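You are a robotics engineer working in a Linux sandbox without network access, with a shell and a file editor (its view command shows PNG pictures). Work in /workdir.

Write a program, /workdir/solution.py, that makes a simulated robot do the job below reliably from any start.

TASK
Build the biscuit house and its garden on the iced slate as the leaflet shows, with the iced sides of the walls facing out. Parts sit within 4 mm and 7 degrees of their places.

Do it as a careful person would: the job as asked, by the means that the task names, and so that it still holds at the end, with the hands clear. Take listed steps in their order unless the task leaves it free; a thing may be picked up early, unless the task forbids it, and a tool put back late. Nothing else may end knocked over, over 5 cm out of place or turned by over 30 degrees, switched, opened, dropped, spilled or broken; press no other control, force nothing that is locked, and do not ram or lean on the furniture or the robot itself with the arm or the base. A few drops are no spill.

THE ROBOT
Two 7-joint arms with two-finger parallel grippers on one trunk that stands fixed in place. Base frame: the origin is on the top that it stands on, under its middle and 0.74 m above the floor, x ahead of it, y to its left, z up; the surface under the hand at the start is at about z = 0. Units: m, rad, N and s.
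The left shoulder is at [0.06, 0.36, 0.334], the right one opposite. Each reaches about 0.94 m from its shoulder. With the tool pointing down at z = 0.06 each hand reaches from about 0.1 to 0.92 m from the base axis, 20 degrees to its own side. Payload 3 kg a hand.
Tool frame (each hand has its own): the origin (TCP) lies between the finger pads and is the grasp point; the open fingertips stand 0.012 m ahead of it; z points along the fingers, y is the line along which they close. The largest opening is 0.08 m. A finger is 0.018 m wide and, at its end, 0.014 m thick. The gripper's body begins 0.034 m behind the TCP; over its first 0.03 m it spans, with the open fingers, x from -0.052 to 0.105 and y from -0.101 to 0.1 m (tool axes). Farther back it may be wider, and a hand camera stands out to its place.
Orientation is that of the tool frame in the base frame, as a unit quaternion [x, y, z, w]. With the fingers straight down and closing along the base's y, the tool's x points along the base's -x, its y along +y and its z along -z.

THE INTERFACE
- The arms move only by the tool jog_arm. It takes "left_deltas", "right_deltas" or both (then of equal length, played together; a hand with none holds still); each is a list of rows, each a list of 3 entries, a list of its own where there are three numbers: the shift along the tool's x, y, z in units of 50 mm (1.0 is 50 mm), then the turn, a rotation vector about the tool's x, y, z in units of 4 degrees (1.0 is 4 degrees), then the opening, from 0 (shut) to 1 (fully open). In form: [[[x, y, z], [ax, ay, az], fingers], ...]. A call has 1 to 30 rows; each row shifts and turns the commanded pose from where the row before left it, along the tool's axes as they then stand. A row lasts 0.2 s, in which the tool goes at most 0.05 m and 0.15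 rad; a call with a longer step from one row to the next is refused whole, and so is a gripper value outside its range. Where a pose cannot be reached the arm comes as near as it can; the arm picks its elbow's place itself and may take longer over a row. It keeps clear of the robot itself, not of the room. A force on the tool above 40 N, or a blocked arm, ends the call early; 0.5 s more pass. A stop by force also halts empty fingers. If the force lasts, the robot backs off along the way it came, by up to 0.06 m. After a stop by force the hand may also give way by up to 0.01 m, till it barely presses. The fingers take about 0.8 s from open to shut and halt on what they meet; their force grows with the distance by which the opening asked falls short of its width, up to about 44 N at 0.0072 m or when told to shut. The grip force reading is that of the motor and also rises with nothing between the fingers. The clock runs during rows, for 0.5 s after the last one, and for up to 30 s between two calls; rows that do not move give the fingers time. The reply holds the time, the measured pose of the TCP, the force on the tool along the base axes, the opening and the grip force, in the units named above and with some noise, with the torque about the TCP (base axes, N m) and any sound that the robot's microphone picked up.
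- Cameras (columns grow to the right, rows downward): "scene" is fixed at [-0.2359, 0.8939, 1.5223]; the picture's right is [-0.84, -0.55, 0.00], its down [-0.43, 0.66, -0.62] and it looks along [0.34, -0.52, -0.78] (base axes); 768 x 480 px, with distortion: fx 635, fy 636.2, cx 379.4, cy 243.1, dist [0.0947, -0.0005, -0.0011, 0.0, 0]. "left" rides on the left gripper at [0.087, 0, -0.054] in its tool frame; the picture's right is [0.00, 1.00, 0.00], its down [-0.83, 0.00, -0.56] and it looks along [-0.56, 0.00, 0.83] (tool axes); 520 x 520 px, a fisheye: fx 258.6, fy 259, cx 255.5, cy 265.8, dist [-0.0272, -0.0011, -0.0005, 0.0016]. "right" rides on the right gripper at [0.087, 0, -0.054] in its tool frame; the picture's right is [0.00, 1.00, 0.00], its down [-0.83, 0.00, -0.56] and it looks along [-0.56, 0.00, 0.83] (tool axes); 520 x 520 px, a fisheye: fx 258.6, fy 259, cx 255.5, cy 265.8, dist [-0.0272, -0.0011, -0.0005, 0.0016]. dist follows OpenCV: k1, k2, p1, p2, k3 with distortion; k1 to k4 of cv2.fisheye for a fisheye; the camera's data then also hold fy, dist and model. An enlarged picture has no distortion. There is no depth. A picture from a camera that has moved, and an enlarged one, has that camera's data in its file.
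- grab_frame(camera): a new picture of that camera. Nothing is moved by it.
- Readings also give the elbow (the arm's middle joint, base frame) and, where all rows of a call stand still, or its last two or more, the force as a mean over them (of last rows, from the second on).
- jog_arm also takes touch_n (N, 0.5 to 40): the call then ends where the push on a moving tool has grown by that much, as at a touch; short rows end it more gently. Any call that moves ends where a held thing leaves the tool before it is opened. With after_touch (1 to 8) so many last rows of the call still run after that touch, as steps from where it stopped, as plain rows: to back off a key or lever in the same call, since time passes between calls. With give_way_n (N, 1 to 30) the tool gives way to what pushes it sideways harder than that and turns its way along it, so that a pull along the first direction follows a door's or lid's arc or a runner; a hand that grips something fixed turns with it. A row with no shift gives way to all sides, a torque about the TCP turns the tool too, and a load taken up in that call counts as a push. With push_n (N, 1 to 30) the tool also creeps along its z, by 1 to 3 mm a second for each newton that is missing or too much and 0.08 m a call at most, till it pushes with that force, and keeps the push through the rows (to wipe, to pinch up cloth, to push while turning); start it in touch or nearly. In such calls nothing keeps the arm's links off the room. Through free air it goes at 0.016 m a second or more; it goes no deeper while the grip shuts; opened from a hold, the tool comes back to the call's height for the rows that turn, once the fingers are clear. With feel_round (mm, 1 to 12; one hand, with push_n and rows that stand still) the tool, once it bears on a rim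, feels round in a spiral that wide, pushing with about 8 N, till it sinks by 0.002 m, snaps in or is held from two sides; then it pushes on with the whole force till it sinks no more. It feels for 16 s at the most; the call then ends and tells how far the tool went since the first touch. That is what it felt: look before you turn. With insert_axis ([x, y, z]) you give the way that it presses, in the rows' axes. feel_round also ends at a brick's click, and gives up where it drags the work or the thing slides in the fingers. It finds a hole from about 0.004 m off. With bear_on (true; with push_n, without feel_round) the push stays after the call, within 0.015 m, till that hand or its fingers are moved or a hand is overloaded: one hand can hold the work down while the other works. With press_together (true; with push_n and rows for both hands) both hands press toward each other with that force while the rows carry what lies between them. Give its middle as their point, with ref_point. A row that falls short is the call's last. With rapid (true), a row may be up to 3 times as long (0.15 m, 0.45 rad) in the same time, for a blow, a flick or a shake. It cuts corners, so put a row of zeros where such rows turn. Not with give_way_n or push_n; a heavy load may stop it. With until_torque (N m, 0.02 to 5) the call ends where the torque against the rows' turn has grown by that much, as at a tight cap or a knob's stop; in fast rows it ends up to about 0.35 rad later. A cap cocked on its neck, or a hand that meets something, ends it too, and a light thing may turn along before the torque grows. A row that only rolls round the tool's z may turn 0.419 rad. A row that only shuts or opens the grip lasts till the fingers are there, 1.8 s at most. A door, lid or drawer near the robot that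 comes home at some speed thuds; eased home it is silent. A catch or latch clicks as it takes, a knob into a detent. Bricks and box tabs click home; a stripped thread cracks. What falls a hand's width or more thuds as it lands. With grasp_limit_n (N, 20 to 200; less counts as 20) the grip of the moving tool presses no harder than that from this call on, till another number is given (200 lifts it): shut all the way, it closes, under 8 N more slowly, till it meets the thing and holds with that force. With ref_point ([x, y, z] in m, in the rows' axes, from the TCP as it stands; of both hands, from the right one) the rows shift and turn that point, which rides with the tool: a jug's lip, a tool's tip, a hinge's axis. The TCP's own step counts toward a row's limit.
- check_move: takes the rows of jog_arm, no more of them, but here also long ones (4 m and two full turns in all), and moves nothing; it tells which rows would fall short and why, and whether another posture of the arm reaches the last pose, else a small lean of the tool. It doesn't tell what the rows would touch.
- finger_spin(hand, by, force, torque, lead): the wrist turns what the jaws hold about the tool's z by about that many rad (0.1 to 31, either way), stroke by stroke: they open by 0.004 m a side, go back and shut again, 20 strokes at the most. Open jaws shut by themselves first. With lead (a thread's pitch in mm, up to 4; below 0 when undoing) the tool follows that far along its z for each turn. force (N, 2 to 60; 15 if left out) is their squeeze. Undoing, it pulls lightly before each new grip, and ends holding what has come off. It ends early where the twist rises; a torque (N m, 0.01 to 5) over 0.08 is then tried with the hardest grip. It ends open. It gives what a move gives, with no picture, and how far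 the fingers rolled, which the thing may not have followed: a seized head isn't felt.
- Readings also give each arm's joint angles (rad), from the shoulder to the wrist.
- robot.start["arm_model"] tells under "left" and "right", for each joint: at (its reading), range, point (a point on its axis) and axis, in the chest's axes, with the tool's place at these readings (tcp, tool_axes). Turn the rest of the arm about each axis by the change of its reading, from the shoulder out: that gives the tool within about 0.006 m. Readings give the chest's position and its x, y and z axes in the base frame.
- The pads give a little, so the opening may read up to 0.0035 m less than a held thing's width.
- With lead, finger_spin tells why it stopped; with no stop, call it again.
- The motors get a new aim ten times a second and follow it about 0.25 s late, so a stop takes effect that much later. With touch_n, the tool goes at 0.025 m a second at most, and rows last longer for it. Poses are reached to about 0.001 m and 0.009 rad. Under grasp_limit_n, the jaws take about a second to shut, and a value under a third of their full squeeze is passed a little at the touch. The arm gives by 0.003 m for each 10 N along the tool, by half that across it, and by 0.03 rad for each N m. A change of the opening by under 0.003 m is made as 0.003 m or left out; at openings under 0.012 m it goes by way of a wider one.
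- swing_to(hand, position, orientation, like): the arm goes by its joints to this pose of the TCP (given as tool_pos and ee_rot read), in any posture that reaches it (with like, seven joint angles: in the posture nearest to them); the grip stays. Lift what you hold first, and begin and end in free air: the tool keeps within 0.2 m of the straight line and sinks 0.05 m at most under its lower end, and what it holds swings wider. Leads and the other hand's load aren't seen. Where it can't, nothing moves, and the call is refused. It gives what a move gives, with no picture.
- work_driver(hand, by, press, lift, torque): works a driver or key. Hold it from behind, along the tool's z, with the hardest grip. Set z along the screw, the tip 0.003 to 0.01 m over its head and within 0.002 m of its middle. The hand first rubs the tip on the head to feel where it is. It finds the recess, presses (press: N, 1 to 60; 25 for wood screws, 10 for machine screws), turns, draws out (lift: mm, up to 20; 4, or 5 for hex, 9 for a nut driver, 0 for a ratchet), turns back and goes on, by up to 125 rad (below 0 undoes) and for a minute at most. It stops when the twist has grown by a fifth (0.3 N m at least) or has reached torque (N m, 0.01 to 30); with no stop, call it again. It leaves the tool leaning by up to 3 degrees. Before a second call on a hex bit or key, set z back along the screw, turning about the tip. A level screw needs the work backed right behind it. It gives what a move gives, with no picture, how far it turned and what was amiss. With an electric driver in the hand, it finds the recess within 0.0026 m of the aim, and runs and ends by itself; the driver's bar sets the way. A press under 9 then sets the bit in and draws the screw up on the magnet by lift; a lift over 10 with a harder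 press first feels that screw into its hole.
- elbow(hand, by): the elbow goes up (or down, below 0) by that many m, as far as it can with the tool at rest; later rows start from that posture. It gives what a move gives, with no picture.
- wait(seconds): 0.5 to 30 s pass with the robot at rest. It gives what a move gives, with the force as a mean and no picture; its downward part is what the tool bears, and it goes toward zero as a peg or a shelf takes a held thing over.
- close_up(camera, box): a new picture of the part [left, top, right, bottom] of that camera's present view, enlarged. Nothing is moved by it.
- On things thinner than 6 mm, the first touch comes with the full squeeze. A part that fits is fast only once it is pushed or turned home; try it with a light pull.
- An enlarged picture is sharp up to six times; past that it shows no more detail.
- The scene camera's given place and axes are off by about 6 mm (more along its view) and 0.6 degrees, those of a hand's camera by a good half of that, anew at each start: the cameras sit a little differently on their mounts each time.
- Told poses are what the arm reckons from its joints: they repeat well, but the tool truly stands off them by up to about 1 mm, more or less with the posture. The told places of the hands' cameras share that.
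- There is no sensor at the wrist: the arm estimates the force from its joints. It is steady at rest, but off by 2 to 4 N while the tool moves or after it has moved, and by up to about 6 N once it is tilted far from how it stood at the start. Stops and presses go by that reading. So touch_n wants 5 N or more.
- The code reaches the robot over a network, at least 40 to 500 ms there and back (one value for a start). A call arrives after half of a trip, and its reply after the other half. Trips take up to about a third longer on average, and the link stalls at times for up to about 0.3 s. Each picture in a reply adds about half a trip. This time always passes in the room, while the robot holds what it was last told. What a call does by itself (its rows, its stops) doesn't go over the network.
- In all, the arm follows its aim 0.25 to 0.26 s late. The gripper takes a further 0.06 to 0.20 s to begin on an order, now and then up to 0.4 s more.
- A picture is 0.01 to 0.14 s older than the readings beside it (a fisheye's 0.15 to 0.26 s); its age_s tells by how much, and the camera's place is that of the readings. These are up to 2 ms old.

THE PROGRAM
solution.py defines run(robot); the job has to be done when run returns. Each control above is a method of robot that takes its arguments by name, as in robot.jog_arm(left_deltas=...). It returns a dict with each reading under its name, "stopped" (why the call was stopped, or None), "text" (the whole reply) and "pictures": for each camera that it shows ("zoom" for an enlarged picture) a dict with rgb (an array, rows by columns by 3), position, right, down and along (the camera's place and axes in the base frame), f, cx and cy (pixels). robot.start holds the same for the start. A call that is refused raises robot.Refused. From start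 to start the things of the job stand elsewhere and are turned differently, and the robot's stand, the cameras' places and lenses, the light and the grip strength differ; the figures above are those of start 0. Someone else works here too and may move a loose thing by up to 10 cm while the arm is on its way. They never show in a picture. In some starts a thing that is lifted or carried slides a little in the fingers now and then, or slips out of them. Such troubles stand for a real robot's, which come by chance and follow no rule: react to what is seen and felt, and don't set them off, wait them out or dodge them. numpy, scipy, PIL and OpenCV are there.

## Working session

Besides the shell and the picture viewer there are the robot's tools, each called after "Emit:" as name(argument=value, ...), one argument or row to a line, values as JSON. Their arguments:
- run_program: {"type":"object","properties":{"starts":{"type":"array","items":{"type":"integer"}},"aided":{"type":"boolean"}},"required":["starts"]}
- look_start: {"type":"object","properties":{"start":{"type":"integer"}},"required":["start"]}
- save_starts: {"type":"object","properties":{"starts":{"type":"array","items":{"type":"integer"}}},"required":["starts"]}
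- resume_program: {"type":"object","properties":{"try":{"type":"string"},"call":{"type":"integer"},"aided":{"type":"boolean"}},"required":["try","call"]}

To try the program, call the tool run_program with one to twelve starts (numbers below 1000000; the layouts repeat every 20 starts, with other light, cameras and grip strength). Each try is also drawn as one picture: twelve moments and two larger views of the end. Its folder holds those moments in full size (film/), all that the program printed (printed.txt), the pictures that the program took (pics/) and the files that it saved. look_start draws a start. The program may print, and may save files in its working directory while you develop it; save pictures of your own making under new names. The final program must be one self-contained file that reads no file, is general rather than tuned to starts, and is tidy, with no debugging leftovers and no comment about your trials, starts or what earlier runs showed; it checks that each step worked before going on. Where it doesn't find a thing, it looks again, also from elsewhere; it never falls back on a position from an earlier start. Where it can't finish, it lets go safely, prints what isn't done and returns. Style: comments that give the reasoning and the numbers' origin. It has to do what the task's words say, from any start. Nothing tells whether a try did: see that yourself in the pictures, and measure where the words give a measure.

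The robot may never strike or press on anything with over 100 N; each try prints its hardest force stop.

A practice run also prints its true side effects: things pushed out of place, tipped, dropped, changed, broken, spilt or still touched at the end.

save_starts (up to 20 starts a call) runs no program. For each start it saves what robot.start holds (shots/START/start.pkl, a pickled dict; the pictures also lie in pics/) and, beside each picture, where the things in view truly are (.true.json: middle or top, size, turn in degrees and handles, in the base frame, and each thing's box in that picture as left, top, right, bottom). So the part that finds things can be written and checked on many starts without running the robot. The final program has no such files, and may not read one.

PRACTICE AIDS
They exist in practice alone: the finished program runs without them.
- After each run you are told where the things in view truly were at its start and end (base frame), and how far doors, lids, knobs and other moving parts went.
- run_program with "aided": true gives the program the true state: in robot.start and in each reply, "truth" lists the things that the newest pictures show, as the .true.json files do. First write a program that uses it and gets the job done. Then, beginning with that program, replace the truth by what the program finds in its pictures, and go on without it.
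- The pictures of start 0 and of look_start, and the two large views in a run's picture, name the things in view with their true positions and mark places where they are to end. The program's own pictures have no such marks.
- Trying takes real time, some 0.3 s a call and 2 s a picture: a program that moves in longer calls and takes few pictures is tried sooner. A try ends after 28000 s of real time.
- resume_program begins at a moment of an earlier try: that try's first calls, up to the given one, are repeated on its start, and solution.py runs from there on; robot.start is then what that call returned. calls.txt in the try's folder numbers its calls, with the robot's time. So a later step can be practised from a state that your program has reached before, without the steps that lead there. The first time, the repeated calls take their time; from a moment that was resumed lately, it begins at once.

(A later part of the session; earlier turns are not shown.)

```bash
cd /workdir; cat src/j_looking.py
```

```text
# ---------------------------------------------------------------- looking

SLATE_CORNERS = lattice([-SLATE_HALF[0], SLATE_HALF[0]], [-SLATE_HALF[1], SLATE_HALF[1]], [0, ICING_TOP])
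# The directions from which the left hand surveys its half of the bench; the right one mirrors them:
# target x and y, heading and pitch in degrees, distance.
OVERVIEW = (0.33, 0.0, -30, 78, 0.42)
BENCH_VIEWS = [(0.42, 0.27, 0, 58, 0.34), (0.36, 0.30, 90, 68, 0.36), (0.28, 0.40, -175, 72, 0.36),
               (0.38, 0.38, -80, 72, 0.36)]
GOOD_FIT, POOR_FIT = 0.33, 0.2      # see quality()
# What to expect of the slate in a view, given another one: each posture has its own error.
BETWEEN_POSTURES = [0.002, 0.002, 0.001, radians(0.15), radians(0.15), radians(0.3)]
# The pads fix a part along the line on which they close; it may slide and swivel between them.
IN_THE_FINGERS = [0.003, 0.001, 0.002, 0.02, 0.1, 0.04]
STAR_GIVE = 0.03        # the share by which a star may be narrower, along that line and across it


def alike(kind):
    """Until their icing has been looked at, the two gables are alike."""
    return DOOR_GABLE if kind is WINDOW_GABLE else kind


def slate_rims(slate):
    """The piped rims of grooves and sockets, which hide the foot of a part."""
    return SLATE_SOLIDS.at(slate).only(slice(1, None))


def swivelled(arm, degrees, pivot=PAD_END - 0.003):
    """The poses of the part in this hand after it has swivelled between the pads."""
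    return [arm.pose @ shift(z=pivot) @ turn(radians(a) * Y) @ shift(z=-pivot) @ inv(arm.grasp) for a in degrees]


def fit_held(kind, pose, pads, own, watched, slate, solids, looseness=1.0):
    """Fits a held part and the slate together, in the holding hand's view and the other one's.
    `slate` is as the other hand sees it. Gives the poses of both as the holding arm reckons, and
    how well the views agree with the part's."""
    spreads = np.array(BETWEEN_POSTURES + IN_THE_FINGERS + [STAR_GIVE if kind in STARS else 1e-6] * 2)
    if kind in STARS + [TIP]:
        spreads[11] = 0.15
    elif kind.colours == "biscuit":     # gripped by its faces, it lies flat on the pads
        spreads[[9, 11]] = 0.004
    spreads[6:12] *= looseness
    in_pads, hiding = inv(pads) @ pose, solids + slate_rims(slate)

    def poses(numbers):
        axes = turn(-yaw_of(inv(in_pads) @ turn(pi / 2 * Z)) * Z)
        squeezed = inv(axes) @ np.diag([*1 + numbers[12:], 1, 1]) @ axes
        S, P = slate @ nudge(numbers[:6]), pads @ nudge(numbers[6:12]) @ in_pads @ squeezed
        return S, P, slate @ inv(S) @ P

    def match(numbers, reach):
        S, P, seen = poses(numbers)
        return [match_slate(own, S, reach, solids + kind.solids.at(P)), match_part(kind, P, own, reach, hiding),
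                match_part(kind, seen, watched, reach, hiding)]

    offset = inv(slate) @ fit_slate(own, slate, solids + kind.solids.at(pose))[0]
    numbers = np.r_[offset[:3, 3], rotvec_of(offset), np.zeros(8)]
    numbers[6:] = best_guess(match(numbers, 0.007)[1:], lambda six: poses(np.r_[numbers[:6], six])[1:], spreads[6:])
    for reach in (0.002, 0.0013, 0.001):
        matches = match(numbers, reach)
        numbers = solve(lambda u: np.concatenate([softened(m.misses(T)) for m, T in zip(matches, poses(u))]),
                        spreads, numbers)
    S, P, seen = poses(numbers)
    note("  held", [(len(m.points), float(round(agreement([m], T), 2))) for m, T in zip(matches, (S, P, seen))],
         (numbers * np.array([1000] * 3 + [57.3] * 3 + [1000] * 3 + [57.3] * 3 + [100] * 2)).round(1).tolist())
    return S, poses(np.r_[numbers[:12], 0, 0])[1], (agreement(matches[1:2], P) + agreement(matches[2:], seen)) / 2


class Lookout:
    """Takes the pictures that tell where things are, and keeps the scene up to date."""

    def __init__(self, arms, pilot):
        self.arms, self.pilot, self.scene = arms, pilot, pilot.scene
        self.is_watched = False

    def aim(self, arm, target, heading, pitch, distance):
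        """Brings the camera to see the target from about this direction (in degrees)."""
        choices = [(abs(swerve) / 60 + steeper / 12 + 12 * farther,
                    viewpoint(arm, target, radians(heading + swerve), radians(pitch + steeper), distance + farther))
                   for swerve in (0, 15, -15, 30, -30, 60, -60) for steeper in (0, 8, 16) for farther in (0, 0.05)]
        arm.open_wide()
        if not self.pilot.go_to_one_of(arm, choices):
            return False
        arm.rest()
        return True

    def overview(self, arm):
        x, y, heading, pitch, distance = OVERVIEW
        if not self.aim(arm, np.array([x, y, 0]), heading * arm.side, pitch, distance):
            raise Trouble("the %s hand can't get over the bench" % arm.hand)
        return arm.snap()

    def bench_views(self, arm, swerve=0):
        views = []
        for x, y, heading, pitch, distance in BENCH_VIEWS:
            target = np.array([x, y * arm.side, 0])
            if self.aim(arm, target, (heading + swerve) * arm.side, pitch, distance):
                views += [arm.snap(), arm.snap(disc(target, 0.17))]
        return views

    def calibrate(self, arm):
        """Calibrates the arm's camera on the slate; gives its views of the bench. Where the
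        close views don't agree, the slate was moved in between, and it starts anew."""
        for _ in range(3):
            wide = self.overview(arm)
            slate = spot_slate(wide)
            close = [arm.snap(disc(slate[:3, 3], 0.15)) for heading in (-130, -40, 50)
                     if self.aim(arm, slate[:3, 3], heading * arm.side, 76, 0.33)]
            views = [wide] + self.bench_views(arm)
            slate = calibrate(arm.eye, close + views[:1] + views[1::2], slate)
            agreed = [agreement([match_slate(view, slate, 0.0015, Solids())], slate) for view in close]
            note("calibrated", arm.hand, np.round(agreed, 2), slate[:3, 3].round(4), round(math.degrees(yaw_of(slate)), 2))
            if len(agreed) > 1 and min(agreed) > 0.4:
                arm.eye.white, self.scene.slate = white_of(close, slate), slate
                return views
        raise Trouble("the slate was not found")

    def free_arms(self):
        return [arm for arm in self.arms if not arm.load]

    def all_bench_views(self, swerve=0):
        return [view for arm in self.free_arms() for view in self.bench_views(arm, swerve)]

    def survey(self, places, views):
        """Finds the boards and the parts for these places anew: where they were before, anywhere
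        on the bench, fallen in any way, and at last with more pictures from other sides."""
        scene = self.scene
        scene.read_bench(views)
        before = [part for part in scene.parts if not part.place]
        scene.parts = [part for part in scene.parts if part.place]
        missing, found = [alike(place.kind) for place in places], []

        def look(least, *candidates):
            for part in scene.find(missing, itertools.chain(*candidates), views, least):
                missing.remove(part.kind)
                found.append(part)

        look(GOOD_FIT, [(alike(part.kind), [slightly_turned(part.kind, part.pose)]) for part in before]
             or scene.likely_stances(missing, views))
        look(0.8 * GOOD_FIT, scene.likely_stances(missing, views), scene.fallen_stances(missing, views))
        if missing:
            views = views + self.all_bench_views(45)
            look(0.85 * POOR_FIT, scene.likely_stances(missing, views), scene.fallen_stances(missing, views),
                 [(alike(p.kind), [slightly_turned(p.kind, scene.slate @ p.pose)]) for p in places[:3]])
        redness = {part: self.face_out(part, views) for part in found if part.kind in (DOOR_GABLE, WALL)}
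        gables = sorted((part for part in redness if part.kind is DOOR_GABLE), key=redness.get)
        wanted = [place.kind for place in places]
        if WINDOW_GABLE in wanted and gables and (DOOR_GABLE not in wanted or redness[gables[0]] < 0.05):
            gables[0].kind = WINDOW_GABLE

    def face_out(self, part, views):
        """Turns a biscuit's frame so that the icing is on its -y side; gives the share of red there."""
        solids = self.scene.part_solids(part)
        shares, heights = decoration(part, views, solids)
        for side in (1, -1):
            arm = max(self.free_arms(), key=lambda arm: arm.side * part.middle[1])
            if np.ptp(shares.sum(1)) < 0.04 and self.aim(arm, part.middle, math.degrees(yaw_of(part.pose)) + 90 * side,
                                                         50, 0.26):
                views = views + [arm.snap(disc(part.middle, 0.08))]
                shares, heights = decoration(part, views, solids)
        note("icing", part.kind.name, shares.round(3).tolist(), (1000 * heights.ravel()).round(1))
        # Where it lies bare side up, the icing is underneath. A wall's windows are above its middle.
        front = np.argmax(shares.sum(1) + 0.025 * part.pose[2, 1] * np.array([0.5, -0.5]))
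        part.pose = part.pose @ turn(front * pi * Z)
        if part.kind is WALL and not part.is_upright and heights[front] < 0:
            part.pose = turned(WALL, part.pose, pi * Y)
        return shares[:, 1].max()

    def confirm(self, arm, part):
        """Measures a part from just above its grasp; tells whether it is still there."""
        kind = part.kind
        view = arm.snap(apply(part.pose, kind.mesh.points))
        solids = self.scene.part_solids(part) + kind.rack_under(part.pose)
        pose = search(kind, slightly_turned(kind, part.pose), lattice(steps(0.004, 0.002), steps(0.004, 0.002), [0]),
                      [view], solids)[1]
        tilt = 0.02 if part.is_upright else 0.1
        # The tip's ribs are too fine for that search to tell how it is turned.
        pose, agreed = max((refine(kind, guess, [view], [0.002, 0.002, 0.0005, tilt, tilt, 0.1], solids)
                            for guess in (slightly_turned(kind, pose) if kind is TIP else [pose])),
                           key=lambda fit: fit[1])
        rating = quality(kind, pose, agreed, [view], solids)
        note(" confirm", kind.name, round(rating, 2), round(agreed, 2), show(inv(part.pose) @ pose))
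        keep("confirm", kind, pose, [view], solids)
        if rating > POOR_FIT:
            self.scene.lay(part, pose)
        return rating > POOR_FIT

    def post_watcher(self, arm, goal, postures):
        """Brings the other hand's camera to where it sees a part at its goal, and the slate,
        from another side than the holding hand's camera does."""
        watcher, target = arm.other, goal.middle
        tool = arm.kinematics.forward(postures[-1])[0][0]
        own_sight = unit(target - (tool @ arm.eye.mount)[:3, 3])
        hiding = self.scene.part_solids() + self.scene.room.above(0.03) + arm.bodies(postures[-1]) + MAST
        skin = apply(goal.pose, goal.kind.skin)
        rim = apply(self.scene.slate, slate_edges(Z)[0][::8])
        choices = []
        for heading, pitch, distance in itertools.product(around(18), (22, 30, 40, 52), (0.32, 0.40, 0.50, 0.62)):
            pose = viewpoint(watcher, target, heading, radians(pitch), distance)
            camera = (pose @ watcher.eye.mount)[:3, 3]
            across = norm(np.cross(own_sight, unit(target - camera)))
            seen = (1 - hiding.hide(camera, skin).mean()) * (1 - hiding.hide(camera, rim).mean())
            cramped = 10 * max(0, 0.2 - pose[0, 3])         # beside the mast
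            choices.append((5 * (1 - seen * across) + 3 * distance + abs(pitch - 30) / 100 + cramped, pose))
        watcher.open_wide()
        self.is_watched = self.pilot.go_to_one_of(watcher, choices, union(arm.bodies(joints) for joints in postures))
        note(" watcher", self.is_watched, show(inv(shift(*target)) @ shift(*watcher.pose[:3, 3])))
        watcher.rest()

    def both_views(self, arm, part):
        """The hand's own view and the watcher's, with the slate as the watcher sees it. Where the
        other hand has found no place to watch from, the own camera stands in for it."""
        scene, watcher = self.scene, arm.other if self.is_watched else arm
        watched = watcher.snap(np.r_[apply(scene.slate, SLATE_CORNERS), apply(part.pose, part.kind.skin)])
        slate, agreed = fit_slate(watched, scene.slate, scene.part_solids(part) + part.solids)
        note("  slate", round(agreed, 2), show(inv(scene.slate) @ slate))
        if agreed < 0.35:
            keep("lost", part.kind, scene.slate, [watched], scene.part_solids(part) + part.solids)
            raise Trouble("the slate is not where it was")
        return arm.snap(), watched, slate

    def gauge(self, arm, is_known=True):
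        """Measures where the part sits in the fingers, and where the slate is as this arm reckons.
        Gives both views, brought into line with that. Near its place much of the part is hidden,
        so a grasp that is known already gives way only to a fit that is clearly better."""
        part, kind = arm.load, arm.load.kind
        part.pose, pads = arm.pose @ inv(arm.grasp), arm.pose @ shift(z=PAD_MIDDLE)
        own, watched, seen_slate = self.both_views(arm, part)
        solids = self.scene.part_solids()

        def fit(guess, looseness, best=(None, None, -1)):
            new = fit_held(kind, guess, pads, own, watched, seen_slate, solids, looseness)
            return new if new[2] > best[2] + 0.07 else best

        best = fit(part.pose, 0.25 if is_known else 1)
        if is_known and best[2] < 0.85:
            best = fit(part.pose, 1, best)
        if best[2] < 0.65:
            # It may have slid, swivelled between the pads or, as a star, turned round its axis.
            poses = [pose @ turn(radians(angle) * Z) for pose in swivelled(arm, range(-30, 31, 6), PAD_MIDDLE)
                     for angle in ((-15, 0, 15, 30) if kind in STARS else (0,))]
            shifts = lattice(steps(0.009, 0.003), [0], np.arange(-0.006, 0.016, 0.003)) @ pads[:3, :3].T
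            best = fit(search(kind, poses, shifts, [own, watched], solids + slate_rims(seen_slate))[1], 1, best)
        slate, pose, agreed = best
        if agreed < 0.35 and arm.squeeze < FIRM:
            arm.lose()
        watched.told = slate @ inv(seen_slate) @ watched.told
        keep("gauge", kind, pose, [own, watched], solids + slate_rims(slate))
        self.scene.set_slate(slate)
        if agreed > 0.3:
            part.pose, arm.grasp = pose, inv(pose) @ arm.pose
        return [own, watched]

    def offered(self, giver):
        """The pose of the biscuit in this hand as the other arm sees and reckons it, and that arm's view."""
        kind, view = giver.load.kind, giver.other.snap()
        pose, agreed = max((refine(kind, guess, [view], [0.003] * 3 + [0.015] * 3, Solids())
                            for guess in swivelled(giver, range(-9, 10, 3))), key=lambda fit: fit[1])
        note(" offered", round(agreed, 2), show(giver.grasp @ inv(giver.pose) @ pose))
        keep("offered", kind, pose, [view], Solids())
        return pose, view

    def gauge_aloft(self, arm):
        """Measures a wall that is held by its edges, which shows its face to the hand's own camera."""
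        view, tips = arm.snap(), arm.pose @ shift(z=PAD_END - 0.003)
        guess = search(WALL, swivelled(arm, range(-32, 33, 4)), np.zeros((1, 3)), [view], Solids())[1]
        pose, agreed = refine(WALL, guess, [view], [0.003, 0.002, 0.002, 0.1, 0.15, 0.15], Solids(), frame=tips)
        note(" aloft", round(agreed, 2), show(inv(tips) @ pose @ arm.grasp @ inv(arm.pose) @ tips))
        keep("aloft", WALL, pose, [view], Solids())
        if agreed > 0.4:
            arm.grasp = inv(pose) @ arm.pose

    def is_upside_down(self, arm):
        """Has the other hand look under the wall in this one, for the height of its windows."""
        pose = arm.pose @ inv(arm.grasp)
        self.aim(arm.other, apply(pose, WALL.middle), math.degrees(math.atan2(pose[1, 1], pose[0, 1])), 15, 0.28)
        pose, view = self.offered(arm)
        note(" underneath", decoration(Part(WALL, pose), [view], Solids()))
        return decoration(Part(WALL, pose), [view], Solids())[1][0] < 0

    def remeasure(self, part, place, views):
        """Fits a part at its place; tells whether it is there. Much of it is hidden there, so the fit
        starts from what the place allows: in a slot, a part can only lean."""
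        kind, solids = part.kind, self.scene.part_solids(part) + slate_rims(self.scene.slate)
        seat = min((self.scene.slate @ place.pose @ turn(angle * Z) for angle in kind.turns),
                   key=lambda pose: apart(pose, part.pose)[1])
        spreads = [0.001, 0.0005, 0.0007, 0.04, 0.02, 0.01] if place.is_slot else [0.0015, 0.0015, 0.001, 0.02, 0.02, 0.08]
        pose, agreed = refine(kind, seat, views, spreads, solids, frame=seat @ shift(z=0.005))
        if agreed < 0.8:
            loose = refine(kind, part.pose, views, [0.005] * 3 + [0.1, 0.1, 0.25], solids)
            note("  loose", round(agreed, 2), round(loose[1], 2), show(inv(seat) @ loose[0]))
            pose, agreed = loose if loose[1] > agreed + 0.15 else (pose, agreed)
        note(" remeasure", kind.name, round(agreed, 2), show(inv(seat) @ pose))
        keep("remeasure%d" % (1000 * place.pose[0, 3]), kind, pose, views, solids)
        if agreed > 0.4:
            part.pose = pose
        return agreed > 0.4

    def inspect(self, arm, part, place):
        """Measures a part that this hand has just let go of; tells whether it is there."""
        own, watched, slate = self.both_views(arm, part)
        watched.told = self.scene.slate @ inv(slate) @ watched.told
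        return self.remeasure(part, place, [own, watched])

    def slate_views(self):
        """Close views of the slate from several sides, all brought into line with its pose in the
        scene. If they don't show it where it was, it is looked for from above."""
        scene, arms = self.scene, self.free_arms()
        for _ in range(3):
            fits, corners = [], apply(scene.slate, np.r_[SLATE_CORNERS, SLATE_CORNERS * [0.8, 0.8, 8]])
            for arm, heading in itertools.product(arms, (-130, -40, 30)[:4 - len(arms)]):
                if self.aim(arm, apply(scene.slate, 0.04 * Z), heading * arm.side, 52, 0.33):
                    view = arm.snap(corners)
                    fits.append((view, *fit_slate(view, scene.slate, scene.part_solids())))
            note(" slate views", [round(fit[2], 2) for fit in fits])
            fits = [fit for fit in fits if fit[2] > 0.5]
            if len(fits) > 1:
                scene.set_slate(planar(*np.mean([fit[1][:2, 3] for fit in fits], 0), 0, yaw_of(fits[0][1])))
                for view, slate, _ in fits:
                    view.told = scene.slate @ inv(slate) @ view.told
                return [fit[0] for fit in fits]
            view = self.overview(arms[0])
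            scene.set_slate(spot_slate(view))
            scene.set_slate(fit_slate(view, scene.slate, scene.part_solids())[0])
        raise Trouble("the slate was not found")
```

```bash
cd /workdir; sed -n 1,330p src/k_building.py
```

```text
# ---------------------------------------------------------------- building

TOLERANCE = 0.0032, radians(5.5)    # the task's 4 mm and 7 degrees, less what measuring may be off by
SEATED = 0.003, radians(4)          # a part is let go only this near the end of its way
MENDABLE = 0.008, radians(31)       # a part this near its place is set right without lifting it out
# After a jam the aim is varied by about half the play of a groove, along the slate's axes.
RETRIES = [(0, 0), (0, 0), (0.0007, 0.0007), (-0.0007, -0.0007)]
AWKWARD = 4.5       # the cost of a plan with several clearances near their least
SPARE_MOVES = 24    # for staging, mending and mishaps; more than a good run ever needs


class Builder:
    def __init__(self, robot):
        by_hand = {}
        for hand in HANDS:
            by_hand[hand] = Arm(hand, robot, by_hand)
        self.arms = list(by_hand.values())
        self.scene = Scene(self.arms)
        self.pilot = Pilot(self.scene)
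        self.lookout = Lookout(self.arms, self.pilot)
        self.steps = leaflet()
        self.places = [place for step in self.steps for place in step]
        self.mishaps = Trouble, robot.Refused
        self.taken_from = None      # for the part in a hand: the arm's postures, its pose and the grasp then
        self.pinched_at = []        # where the fingers have closed since they last let go of something
        self.must_review = self.must_survey = False

    def holder(self):
        return next((arm for arm in self.arms if arm.load), None)

    def prepare(self):
        views = [view for arm in self.arms for view in self.lookout.calibrate(arm)]
        self.lookout.survey(self.places, views)
        self.scene.remember(views)

    def open_places(self):
        """Those of the first step that is not yet done."""
        return next(filter(None, ([place for place in step if not place.is_done] for step in self.steps)), [])

    def build(self):
        """Fills the places in their order. What is built is measured again after a step of several
        parts and before any mending; after a mishap the other parts are looked for anew, too."""
        impasses = 0
        for _ in range(len(self.places) + SPARE_MOVES):
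            try:
                views = self.review() if self.must_review else []
                empty = [place for place in self.places if not place.part]
                if self.must_survey and empty and not self.holder():
                    self.lookout.survey(empty, views + self.lookout.all_bench_views(-25 * impasses))
                    self.must_survey = False
                if not (places := self.open_places()):
                    return
                place = min(places, key=lambda place: place.is_deferred)
                self.fill(place)
                impasses = 0
                if place.part and (not place.is_done or places == [place] and places not in self.steps):
                    self.must_review = True
            except self.mishaps as mishap:
                note("TROUBLE", mishap)
                impasses += isinstance(mishap, Impasse)
                if impasses == 3:
                    raise
                print("Looking again: %s." % mishap)
                self.must_review = self.must_survey = True

    def errors(self, part, place):
        return deviation(part.kind, part.pose, self.scene.slate @ place.pose)

    def plan(self, part, way, failures=(), options=None):
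        holder = self.holder()
        return plan_move(self.scene, [holder] if holder else self.arms, part, self.scene.slate @ way, failures, options,
                         held=holder and (holder.grasp, holder.gap))

    def best_plan(self, parts, place):
        """The plan for one of these parts to reach the place, by one hand or else by two, and that part.
        Without a plan, it gives the part that has fallen, if any."""
        plans = [(plan, part) for part in parts if (plan := self.plan(part, place.way, place.failures))]
        if plans:
            return min(plans, key=lambda choice: choice[0].cost)
        part = min(parts, key=lambda part: part.pose[2, 2])
        if self.holder() or part.is_upright or part.kind not in PANELS:
            return None, part
        return plan_handover(self.scene, self.arms, part, self.scene.slate @ place.way, place.failures), part

    def fill(self, place):
        """Makes one move towards filling this place."""
        holder = self.holder()
        parts = [holder.load] if holder else [part for part in self.scene.parts if not part.place]
        parts = [part for part in parts if part.kind is place.kind]
        if holder and (place.part or not parts or len(place.failures) % 2 == 0):
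            return self.put_back()      # a second failure calls for a new grasp
        if place.part:
            return self.mend(place.part, place)
        if not parts:
            raise Impasse("no %s was found" % place.kind.name)
        for part in parts:
            if not holder and is_within(self.errors(part, place), MENDABLE):
                return self.judge(part, place)
        plan, part = self.best_plan(parts, place)
        if holder:
            return self.deliver(plan, place) if plan else self.put_back()
        if not (plan or place.is_deferred) and any(other.kind is not place.kind for other in self.open_places()):
            place.is_deferred = True        # taking the step's other parts away may make room
            return
        if (not plan or plan.cost > AWKWARD + 2 * bool(plan.sequel)) and self.ease(part, place, plan):
            return
        if not plan:
            raise Impasse("no grasp suits the %s" % place.kind.name)
        note("PLAN", part.kind.name, plan.arm.hand, round(plan.cost, 2), show(plan.grasp))
        if self.grip(plan, part):
            self.deliver(self.hand_over(plan, place) if plan.sequel else plan, place)

    def deliver(self, plan, place):
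        place.failures.append((plan.arm, plan.grasp))       # it counts as one until it has worked
        self.carry(plan)
        self.put(plan, place, place.way)
        place.failures.pop()

    def hand_over(self, offer, place):
        """Passes the fallen biscuit that one hand has just gripped to the other hand; gives that one's plan."""
        giver, taker, part = offer.arm, offer.arm.other, offer.arm.load
        note("OFFER", part.kind.name, giver.hand, round(offer.cost, 2), show(offer.grasp), show(offer.sequel.grasp))
        place.failures.append((giver, offer.grasp))
        self.carry(offer)
        if part.kind is WALL:
            self.lookout.gauge_aloft(giver)
            if part.pose[2, 1] > 0 and self.lookout.is_upside_down(giver):
                (postures, pose, grasp), flip = self.taken_from, turned(WALL, np.eye(4), pi * Y)
                giver.grasp, self.taken_from = flip @ giver.grasp, (postures, pose @ flip, flip @ grasp)
        offer = plan_handover(self.scene, self.arms, part, self.scene.slate @ place.way, ())
        taker.set_fingers(TAKING_GAP)
        if not (offer and self.pilot.visit(giver, offer.putting) and self.pilot.go(taker, offer.sequel.taking[0])):
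            raise Trouble("the hands can't meet")
        plan, away = offer.sequel, shift(z=-STAND_OFF)
        note("TAKE", round(offer.cost, 2), show(offer.grasp), show(plan.grasp))
        for distance in (0.03, 0.0):
            taker.rest()
            tool = self.lookout.offered(giver)[0] @ plan.grasp
            taker.move(tool @ shift(z=-0.025), tool @ shift(z=-distance), pace=SLOW, guard=GUARD)
        if apart(taker.pose, tool)[0] < 0.004:
            taker.pinch([0])
        note(" took", taker.gap, show(inv(tool) @ taker.pose))
        if not 0.002 < taker.gap < plan.width + 0.004:
            taker.set_fingers(TAKING_GAP)
            taker.move(taker.pose @ away, pace=SLOW)
            raise Trouble("the other hand did not get hold of the %s" % part.kind.name)
        giver.load, taker.load, taker.hold = None, part, (taker.gap, taker.squeeze)
        taker.grasp, self.taken_from = plan.grasp, (plan.putting, self.scene.slate @ place.pose, plan.grasp)
        giver.set_fingers(offer.opening)
        for arm in (giver, taker):
            arm.move(arm.pose @ shift(z=-0.02), pace=SLOW)
            arm.move(arm.pose @ shift(z=0.02) @ away)
        place.failures.pop()
        return plan

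    def mend(self, part, place):
        """Takes a part that sits a little off, lifts it by 2 mm and sets it right."""
        way = [raised(place.pose, 0.002)] * 2 + [place.pose]
        plan = self.plan(part, way)
        note("MEND", part.kind.name, np.round(self.errors(part, place), 4), plan and (plan.arm.hand, round(plan.cost, 2), show(plan.grasp)))
        if not plan and self.clear_round(part):
            return
        place.mendings += 1 if plan else 2
        if not plan:
            self.judge(part, place)
        elif self.grip(plan, part):
            self.put(plan, place, way)

    def ease(self, part, place, awkward_plan):
        """Prepares a part that no grasp brings to its place, or only an awkward one: it is set down
        elsewhere, a neighbour is taken out of the way, or it is shoved into the open. Tells whether
        one of these was tried."""
        scene, seat = self.scene, (self.scene.slate @ place.pose)[:3, 3]

        def is_easier():
            plan = self.best_plan([part], place)[0]
            return plan and (not awkward_plan or plan.cost < awkward_plan.cost - 1)

        if part.kind is STICK and abs(part.pose[2, 2]) < 0.1:       # either end may be its top
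            scene.lay(part, turned(STICK, part.pose, pi * X))
            if is_easier():
                return True
        if part.kind is ROLL and self.draw_out(part, is_easier) or not awkward_plan and self.stage(part, is_easier):
            return True
        for neighbour in self.loose_parts_round(part):
            if min(norm(neighbour.middle - spot) for spot in (part.middle, seat)) < 0.15 + part.kind.radius:
                scene.parts.remove(neighbour)
                is_in_the_way = is_easier()
                scene.parts.append(neighbour)
                if is_in_the_way and self.stage(neighbour, is_easier):
                    return True
        place.shoves += 1
        is_low = part.kind in STARS or part.pose[2, 2] < 0.9
        if is_low and place.shoves <= (3 if awkward_plan else 7) and self.shove(part):
            return True
        # It may take more than one neighbour to make room. What stands tall is shoved last, as it may topple.
        return not awkward_plan and (self.clear_round(part) or part.kind.is_loose and not is_low and self.shove(part))

    def loose_parts_round(self, part):
        return sorted((other for other in self.scene.parts if other.kind.is_loose and not other.place and other is not part),
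                      key=lambda other: norm(other.middle - part.middle))

    def clear_round(self, part):
        """Takes a loose thing out of a hand's reach of this part, or shoves it off if it lies right there.
        Tells whether there was a way to try that."""
        for other in self.loose_parts_round(part):
            distance = norm(other.middle - part.middle)
            if distance < 0.19 and self.stage(other, lambda: norm(other.middle - part.middle) > 0.2) \
                    or distance < part.kind.radius + other.kind.radius and self.shove(other):
                return True
        return False

    def stage(self, part, is_helpful):
        """Moves a part to a free spot, upright or lying, if there is one where that helps."""
        scene, kind, start, flat = self.scene, part.kind, part.pose, lying_flat(part)
        points = apply(flat, kind.mesh.points)
        lying = shift(*-points.mean(0)[:2], -points[:, 2].min()) @ flat
        stances = [np.eye(4)] * (kind.is_loose or kind in (ROOF, ROLL))
        stances += [turn(a * Z) @ lying for a in around(8) if (kind.is_round or kind in PANELS) and start[2, 2] < 0.9]
        solids = scene.solids(without=part) + scene.columns
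        options = sorted(((grasp, width, cost) for grasp, width, cost in any_grasps(part)
                          if np.isfinite(crowding([start @ grasp], width + 0.006, solids))), key=lambda option: option[2])
        for spot, stance in itertools.product(scene.free_spots(part)[:4] if options else [], stances):
            stop = shift(*spot) @ stance
            way = [inv(scene.slate) @ raised(stop, height) for height in (0.015, 0.006, 0.001)]
            plan = self.plan(part, way, options=options[:80] if kind in PANELS else None)
            scene.lay(part, stop)
            helps, part.pose = plan and plan.cost < AWKWARD + 2 * (kind in PANELS) and is_helpful(), start
            if helps:
                note("STAGE", kind.name, plan.arm.hand, round(plan.cost, 2), np.round(spot, 3), show(plan.grasp))
                if self.grip(plan, part):
                    self.lift(plan.arm)
                    self.set_down(plan.putting, plan.arm.kinematics.forward(plan.putting[-1])[0][0])
                return True
        return False

    def draw_out(self, part, is_helpful):
        """Draws the roll along its rests by an end, if that helps: a light pinch there would not carry it.
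        Once past the farther rest, it tips down to the board by about 6 degrees."""
        scene, start = self.scene, part.pose
        is_on_rests = part.is_upright and start[2, 3] - scene.floor(part.middle) > ROLL.rest / 2
        for length in (0.055, -0.055, 0.032, -0.032):
            stop = shift(*length * level(yaw_of(start))) @ start
            way = [raised(pose, 0.001) for pose in (start, blend(start, stop, 0.5), stop)]
            plan = plan_move(scene, self.arms, part, way, options=grasps(part, roll_grips(math.copysign(0.055, length))))
            tipped = turn(is_on_rests * np.sign(length * (abs(length) - ROLL_RESTS)) * radians(6) * Y)
            scene.lay(part, stop @ tipped)
            helps, part.pose = plan and is_helpful(), start
            if helps:
                note("DRAW", plan.arm.hand, round(plan.cost, 2), length, show(plan.grasp))
                if self.grip(plan, part):
                    arm = plan.arm
                    arm.move(*(pose @ inv(start) @ arm.pose for pose in way), pace=SLOW, guard=2 * GUARD)
                    scene.lay(part, raised(arm.pose @ inv(arm.grasp), -0.002) @ tipped)
                    scene.parts.append(part)
                    self.let_go(arm, plan.opening)
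                return True
        return False

    def shove(self, part):
        """Moves a part into the open with a fingertip; tells whether there was a way to try that."""
        plan, step = plan_shove(self.scene, self.arms, part)
        if not plan:
            return False
        note("SHOVE", part.kind.name, plan.arm.hand, round(plan.cost, 2), step.round(3), show(part.pose @ plan.grasp), plan.opening)
        arm, planned, middle = plan.arm, part.pose @ plan.grasp, part.middle
        is_on_top = not plan.width
        self.approach(plan, part, raised(planned, APPROACH))
        tool = shift(*part.middle - middle) @ planned
        self.descend(arm, raised(tool, 0.008 * is_on_top), part)
        if is_on_top:
            arm.move(raised(tool, -0.004), pace=CREEP, guard=GUARD)
            note(" touch", show(inv(shift(*tool[:3, 3])) @ shift(*arm.pose[:3, 3])))
            tool = raised(arm.pose, -0.0012)        # about 5 N, by the arm's give
        arm.move(tool, shift(*step) @ tool, pace=SLOW, guard=GUARD * (3 if is_on_top else 1))
        part.pose = shift(*arm.pose[:2, 3] - tool[:2, 3]) @ part.pose
        arm.move(shift(*0.01 * Z - 0.003 * unit(step)) @ arm.pose, pace=SLOW)
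        arm.move(raised(arm.pose, APPROACH))
        self.must_review = self.must_survey = True
        return True

    def approach(self, plan, part, tool, pinches=()):
        """Brings the hand to this pose over the part, and measures the part from there."""
        is_there = self.pilot.visit(plan.arm, plan.taking)
        if is_there and pinches:
            plan.arm.set_exactly(pinches[-1] + round(plan.opening - pinches[-1], 3))
        else:
            plan.arm.opening = plan.opening
        if not (is_there and (plan.arm.move(tool) or plan.arm.move(tool, pace=SLOW, guard=GUARD))):
            self.scene.dead_ends.append((plan.arm, tool))
            raise Trouble("the way to the %s is blocked" % part.kind.name)
        if not self.lookout.confirm(plan.arm, part):
            raise Trouble("the %s is no longer where it was seen" % part.kind.name)

    def descend(self, arm, tool, part):
        """The last of the way to a part. The force reading may jump by itself, but not twice at one spot."""
        if not any(arm.move(tool, pace=SLOW, guard=GUARD) or apart(arm.pose, tool)[0] < 0.002 for _ in range(2)):
            self.scene.dead_ends.append((arm, tool))
            arm.move(backed_off(arm.pose, APPROACH))
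            raise Trouble("the hand met something on its way to the %s" % part.kind.name)

    def grip(self, plan, part):
        """Closes the fingers on the part. Gives False if it lies so differently that the plan is void."""
        arm, planned, name = plan.arm, part.pose, part.kind.name
        # Each pinch that has left the part lying here makes the next one deeper.
        deeper = 0.0003 * sum(norm(spot - part.middle) < 0.005 for spot in self.pinched_at)
        shorts = FIRM_PINCH if plan.width == HOOK_WIDTH else part.kind.pinches      # a hook would snap
        pinches = [plan.width - short - deeper for short in shorts]
        self.approach(plan, part, backed_off(part.pose @ plan.grasp, APPROACH), pinches)
        tool = part.pose @ plan.grasp
        if part.kind in (STICK, SNOWMAN) and part.is_upright:       # its own turn doesn't matter
            tool = shift(*part.pose[:3, 3] - planned[:3, 3]) @ planned @ plan.grasp
        solids = self.scene.solids(without=part).grown(-0.001)      # measuring again shifts it by about that
        if not is_within(apart(tool, planned @ plan.grasp), (0.006, radians(8))) \
                or np.isinf(crowding([tool], arm.opening, solids, part.solids)):
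            return False
        arm.move(backed_off(tool, 0.025))
        arm.settle(backed_off(tool, 0.025), 0.0007)
        self.descend(arm, tool, part)
        arm.pinch(pinches or [0])
        note(" grip", round(arm.gap, 4), plan.width, show(inv(tool) @ arm.pose))
        if not 0.8 * plan.width - 0.003 < arm.gap < plan.width + 0.004:
            self.let_go(arm, plan.opening)
            raise Trouble("the fingers did not get hold of the %s" % name)
        arm.load, arm.grasp, arm.hold = part, inv(part.pose) @ arm.pose, (arm.gap, arm.squeeze)
        self.taken_from = plan.taking, part.pose, arm.grasp
        self.pinched_at.append(part.middle)
        self.scene.parts.remove(part)
        if part.place:
```

```bash
cd /workdir; sed -n 330,700p src/k_building.py
```

```text
        if part.place:
            part.place.part, part.place = None, None
        return True

    def lift(self, arm):
        """Draws the part slowly out of its rack, and takes it up to the top of the hand's way down."""
        top = arm.kinematics.forward(self.taken_from[0][0])[0][0]
        if arm.pose[2, 3] < top[2, 3] - 0.025:
            arm.move(raised(arm.pose, 0.02), pace=SLOW)
            arm.move(raised(arm.pose, top[2, 3] - arm.pose[2, 3]))

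    def carry(self, plan):
        self.lift(plan.arm)
        if not self.pilot.visit(plan.arm, plan.putting):
            raise Trouble("the way to the slate is blocked")

    def let_go(self, arm, opening):
        arm.load, self.pinched_at = None, []
        arm.set_fingers(max(opening, 0.016))
        arm.move(backed_off(arm.pose, 0.025), pace=SLOW)
        arm.move(backed_off(arm.pose, APPROACH - 0.025))

    def put_back(self):
        """Returns the part in the hand to where it was taken. The hand finds its old pose more exactly
        than a picture tells the grasp, so that only counts where the part has clearly slid."""
        postures, pose, grasp = self.taken_from
        if not is_within(apart(grasp, self.holder().grasp), (0.004, radians(4))):
            grasp = self.holder().grasp
        self.set_down(postures, raised(pose @ grasp, 0.001))

    def set_down(self, postures, tool):
        """Sets the part in the hand down on the bench, or into its rack, at this pose of the tool."""
        arm = self.holder()
        part = arm.load
        note("SET DOWN", part.kind.name)
        if not self.pilot.visit(arm, postures):
            raise Trouble("the way to the bench is blocked")
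        arm.move(raised(tool, min(0.09, arm.pose[2, 3] - tool[2, 3])))
        if arm.move(raised(tool, 0.025), pace=SLOW, guard=GUARD):
            arm.settle(raised(tool, 0.025))
        if not arm.move(tool, pace=CREEP, guard=GUARD) and not part.kind.is_loose and is_upright(tool @ inv(arm.grasp)):
            arm.feel_in()
        self.scene.lay(part, arm.pose @ inv(arm.grasp))
        self.scene.parts.append(part)
        self.let_go(arm, arm.gap + 2 * RELEASE_ROOM + 0.002)

    def put(self, plan, place, way):
        """Lowers the part in the hand along this way, lets it go at its end and looks at it there."""
        arm, part, scene = plan.arm, plan.arm.load, self.scene
        kind = part.kind
        planned = arm.kinematics.forward(plan.putting[-1])[0][0]

        def tool_at(pose):
            return min((scene.slate @ pose @ turn(angle * Z) @ arm.grasp for angle in kind.turns),
                       key=lambda tool: apart(tool, planned)[1])

        def is_at(pose, limits):
            return is_within(apart(arm.pose, tool_at(pose)), limits)

        def bring(*poses, pace=SLOW):
            """A part that sits far otherwise than planned would take the hand among the other things."""
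            if not is_within(apart(tool_at(end), planned), (0.025, radians(20))) \
                    or np.isinf(crowding([backed_off(tool_at(end), 0.002)], arm.gap + 0.002, scene.solids())):
                raise Trouble("the %s has shifted in the fingers" % kind.name)
            return arm.move(*map(tool_at, poses), pace=pace, guard=None if pace == FAST else GUARD)

        *upper, hover, mouth, end = way
        self.lookout.post_watcher(arm, Part(kind, scene.slate @ place.pose), np.r_[[arm.joints], plan.putting])
        self.lookout.gauge(arm, is_known=False)
        if arm.pose[2, 3] > tool_at(way[0])[2, 3] + 0.02 and not bring(raised(way[0], 0.015), pace=FAST):
            raise Trouble("the way down to the slate is blocked")
        for pose in upper:
            bring(pose)
        for offset in RETRIES:
            for _ in range(3):
                bring(hover)
                views = self.lookout.gauge(arm)
                if is_at(hover, (0.002, radians(2))):
                    break
            aim = shift(*offset) @ self.stick_offset(place, views)
            bring(aim @ mouth)
            arm.settle(tool_at(aim @ mouth))
            bring(aim @ blend(mouth, end, min(1, 0.010 / apart(mouth, end)[0])), end, pace=CREEP)
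            if place.is_slot and arm.pose[2, 3] > tool_at(end)[2, 3] + 0.003:
                arm.feel_in()
            self.lookout.gauge(arm)
            note(" seated", kind.name, show(inv(tool_at(end) @ inv(arm.grasp)) @ part.pose))
            if is_within(deviation(kind, part.pose, scene.slate @ end), SEATED):
                break
            arm.move(raised(arm.pose, mouth[2, 3] - (inv(scene.slate) @ part.pose)[2, 3]), pace=SLOW)
        else:
            raise Trouble("the %s does not go into its place" % kind.name)
        if not place.is_slot and not is_at(end, (0.001, radians(1.5))):
            arm.move(tool_at(end), pace=CREEP, guard=GUARD)
        part.pose = scene.slate @ place.pose @ inv(end) @ inv(scene.slate) @ arm.pose @ inv(arm.grasp)
        scene.parts.append(part)
        self.let_go(arm, arm.gap + 2 * RELEASE_ROOM + 0.002)
        if not self.lookout.inspect(arm, part, place):
            raise Trouble("the %s did not stay in its place" % kind.name)
        self.judge(part, place)

    def stick_offset(self, place, views):
        """For a part of the tree: how far the stick's top leans off the socket, in the slate's frame."""
        stick = self.scene.trunk()
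        if not (stick and place.is_in_tree):
            return np.eye(4)
        solids = self.scene.part_solids(stick) + self.holder().load.solids + SLATE_SOLIDS.at(self.scene.slate)
        upright = self.scene.slate @ shift(*SOCKET, SEAT)
        # Its height is left free: in a single view, an error in that would pass for a lean.
        pose, agreed = refine(STICK, upright, views, [0.0003, 0.0003, 0.003, 0.012, 0.012, 1e-6], solids,
                              frame=upright @ shift(z=0.006))
        keep("stick", STICK, pose, views, solids)
        top = apply(inv(upright) @ (pose if agreed > 0.2 else stick.pose), (STICK_TOP - SEAT) * Z)
        note(" stick", round(agreed, 2), (1000 * top).round(1))
        return shift(*top[:2])

    def judge(self, part, place):
        """Counts a place as done if its part sits well, or if it sits near and mending has been tried enough."""
        errors = self.errors(part, place)
        place.part, part.place = (part, place) if is_within(errors, MENDABLE) else (None, None)
        place.is_done = is_within(errors, MENDABLE if place.mendings > 1 else TOLERANCE)
        note(" JUDGE", part.kind.name, show(inv(self.scene.slate @ place.pose) @ part.pose), np.round(errors, 4), place.is_done)

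    def review(self):
        """Measures all that is built from several sides, and opens the places again where it is amiss.
        Walls under a roof and the lower parts of the tree can't be seen, but they can't have been
        moved either. Gives the views."""
        if self.holder():
            self.pilot.go(self.holder(), PARKING[0])
        views = self.lookout.slate_views()
        built = [place for place in self.places if place.part]
        for i, place in enumerate(built):
            if any(p.is_in_tree and place.is_in_tree or (p.kind, place.kind) == (ROOF, WALL) for p in built[i + 1:]):
                continue
            if self.lookout.remeasure(place.part, place, views):
                self.judge(place.part, place)
            else:
                self.scene.parts.remove(place.part)
                place.part, place.is_done, self.must_survey = None, False, True
        self.must_review = False
        return views

    def finish(self):
        """Lets go of what is still held, takes the hands away and tells what is amiss."""
        try:
            if self.holder():
                self.put_back()
            for arm in self.arms:
                self.pilot.go(arm, PARKING[0])
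        except self.mishaps as mishap:
            print("While clearing away: %s." % mishap)
        for place in self.places:
            if not place.part:
                print("Not done: the %s is not in its place." % place.kind.name)
            elif not is_within(errors := self.errors(place.part, place), TOLERANCE):
                print("In doubt: the %s seems %.1f mm and %.0f degrees off."
                      % (place.kind.name, 1000 * errors[0], math.degrees(errors[1])))


def run(robot):
    builder = Builder(robot)
    try:
        builder.prepare()
        builder.build()
    except builder.mishaps as mishap:
        print("Stopped: %s." % mishap)
    builder.finish()
```

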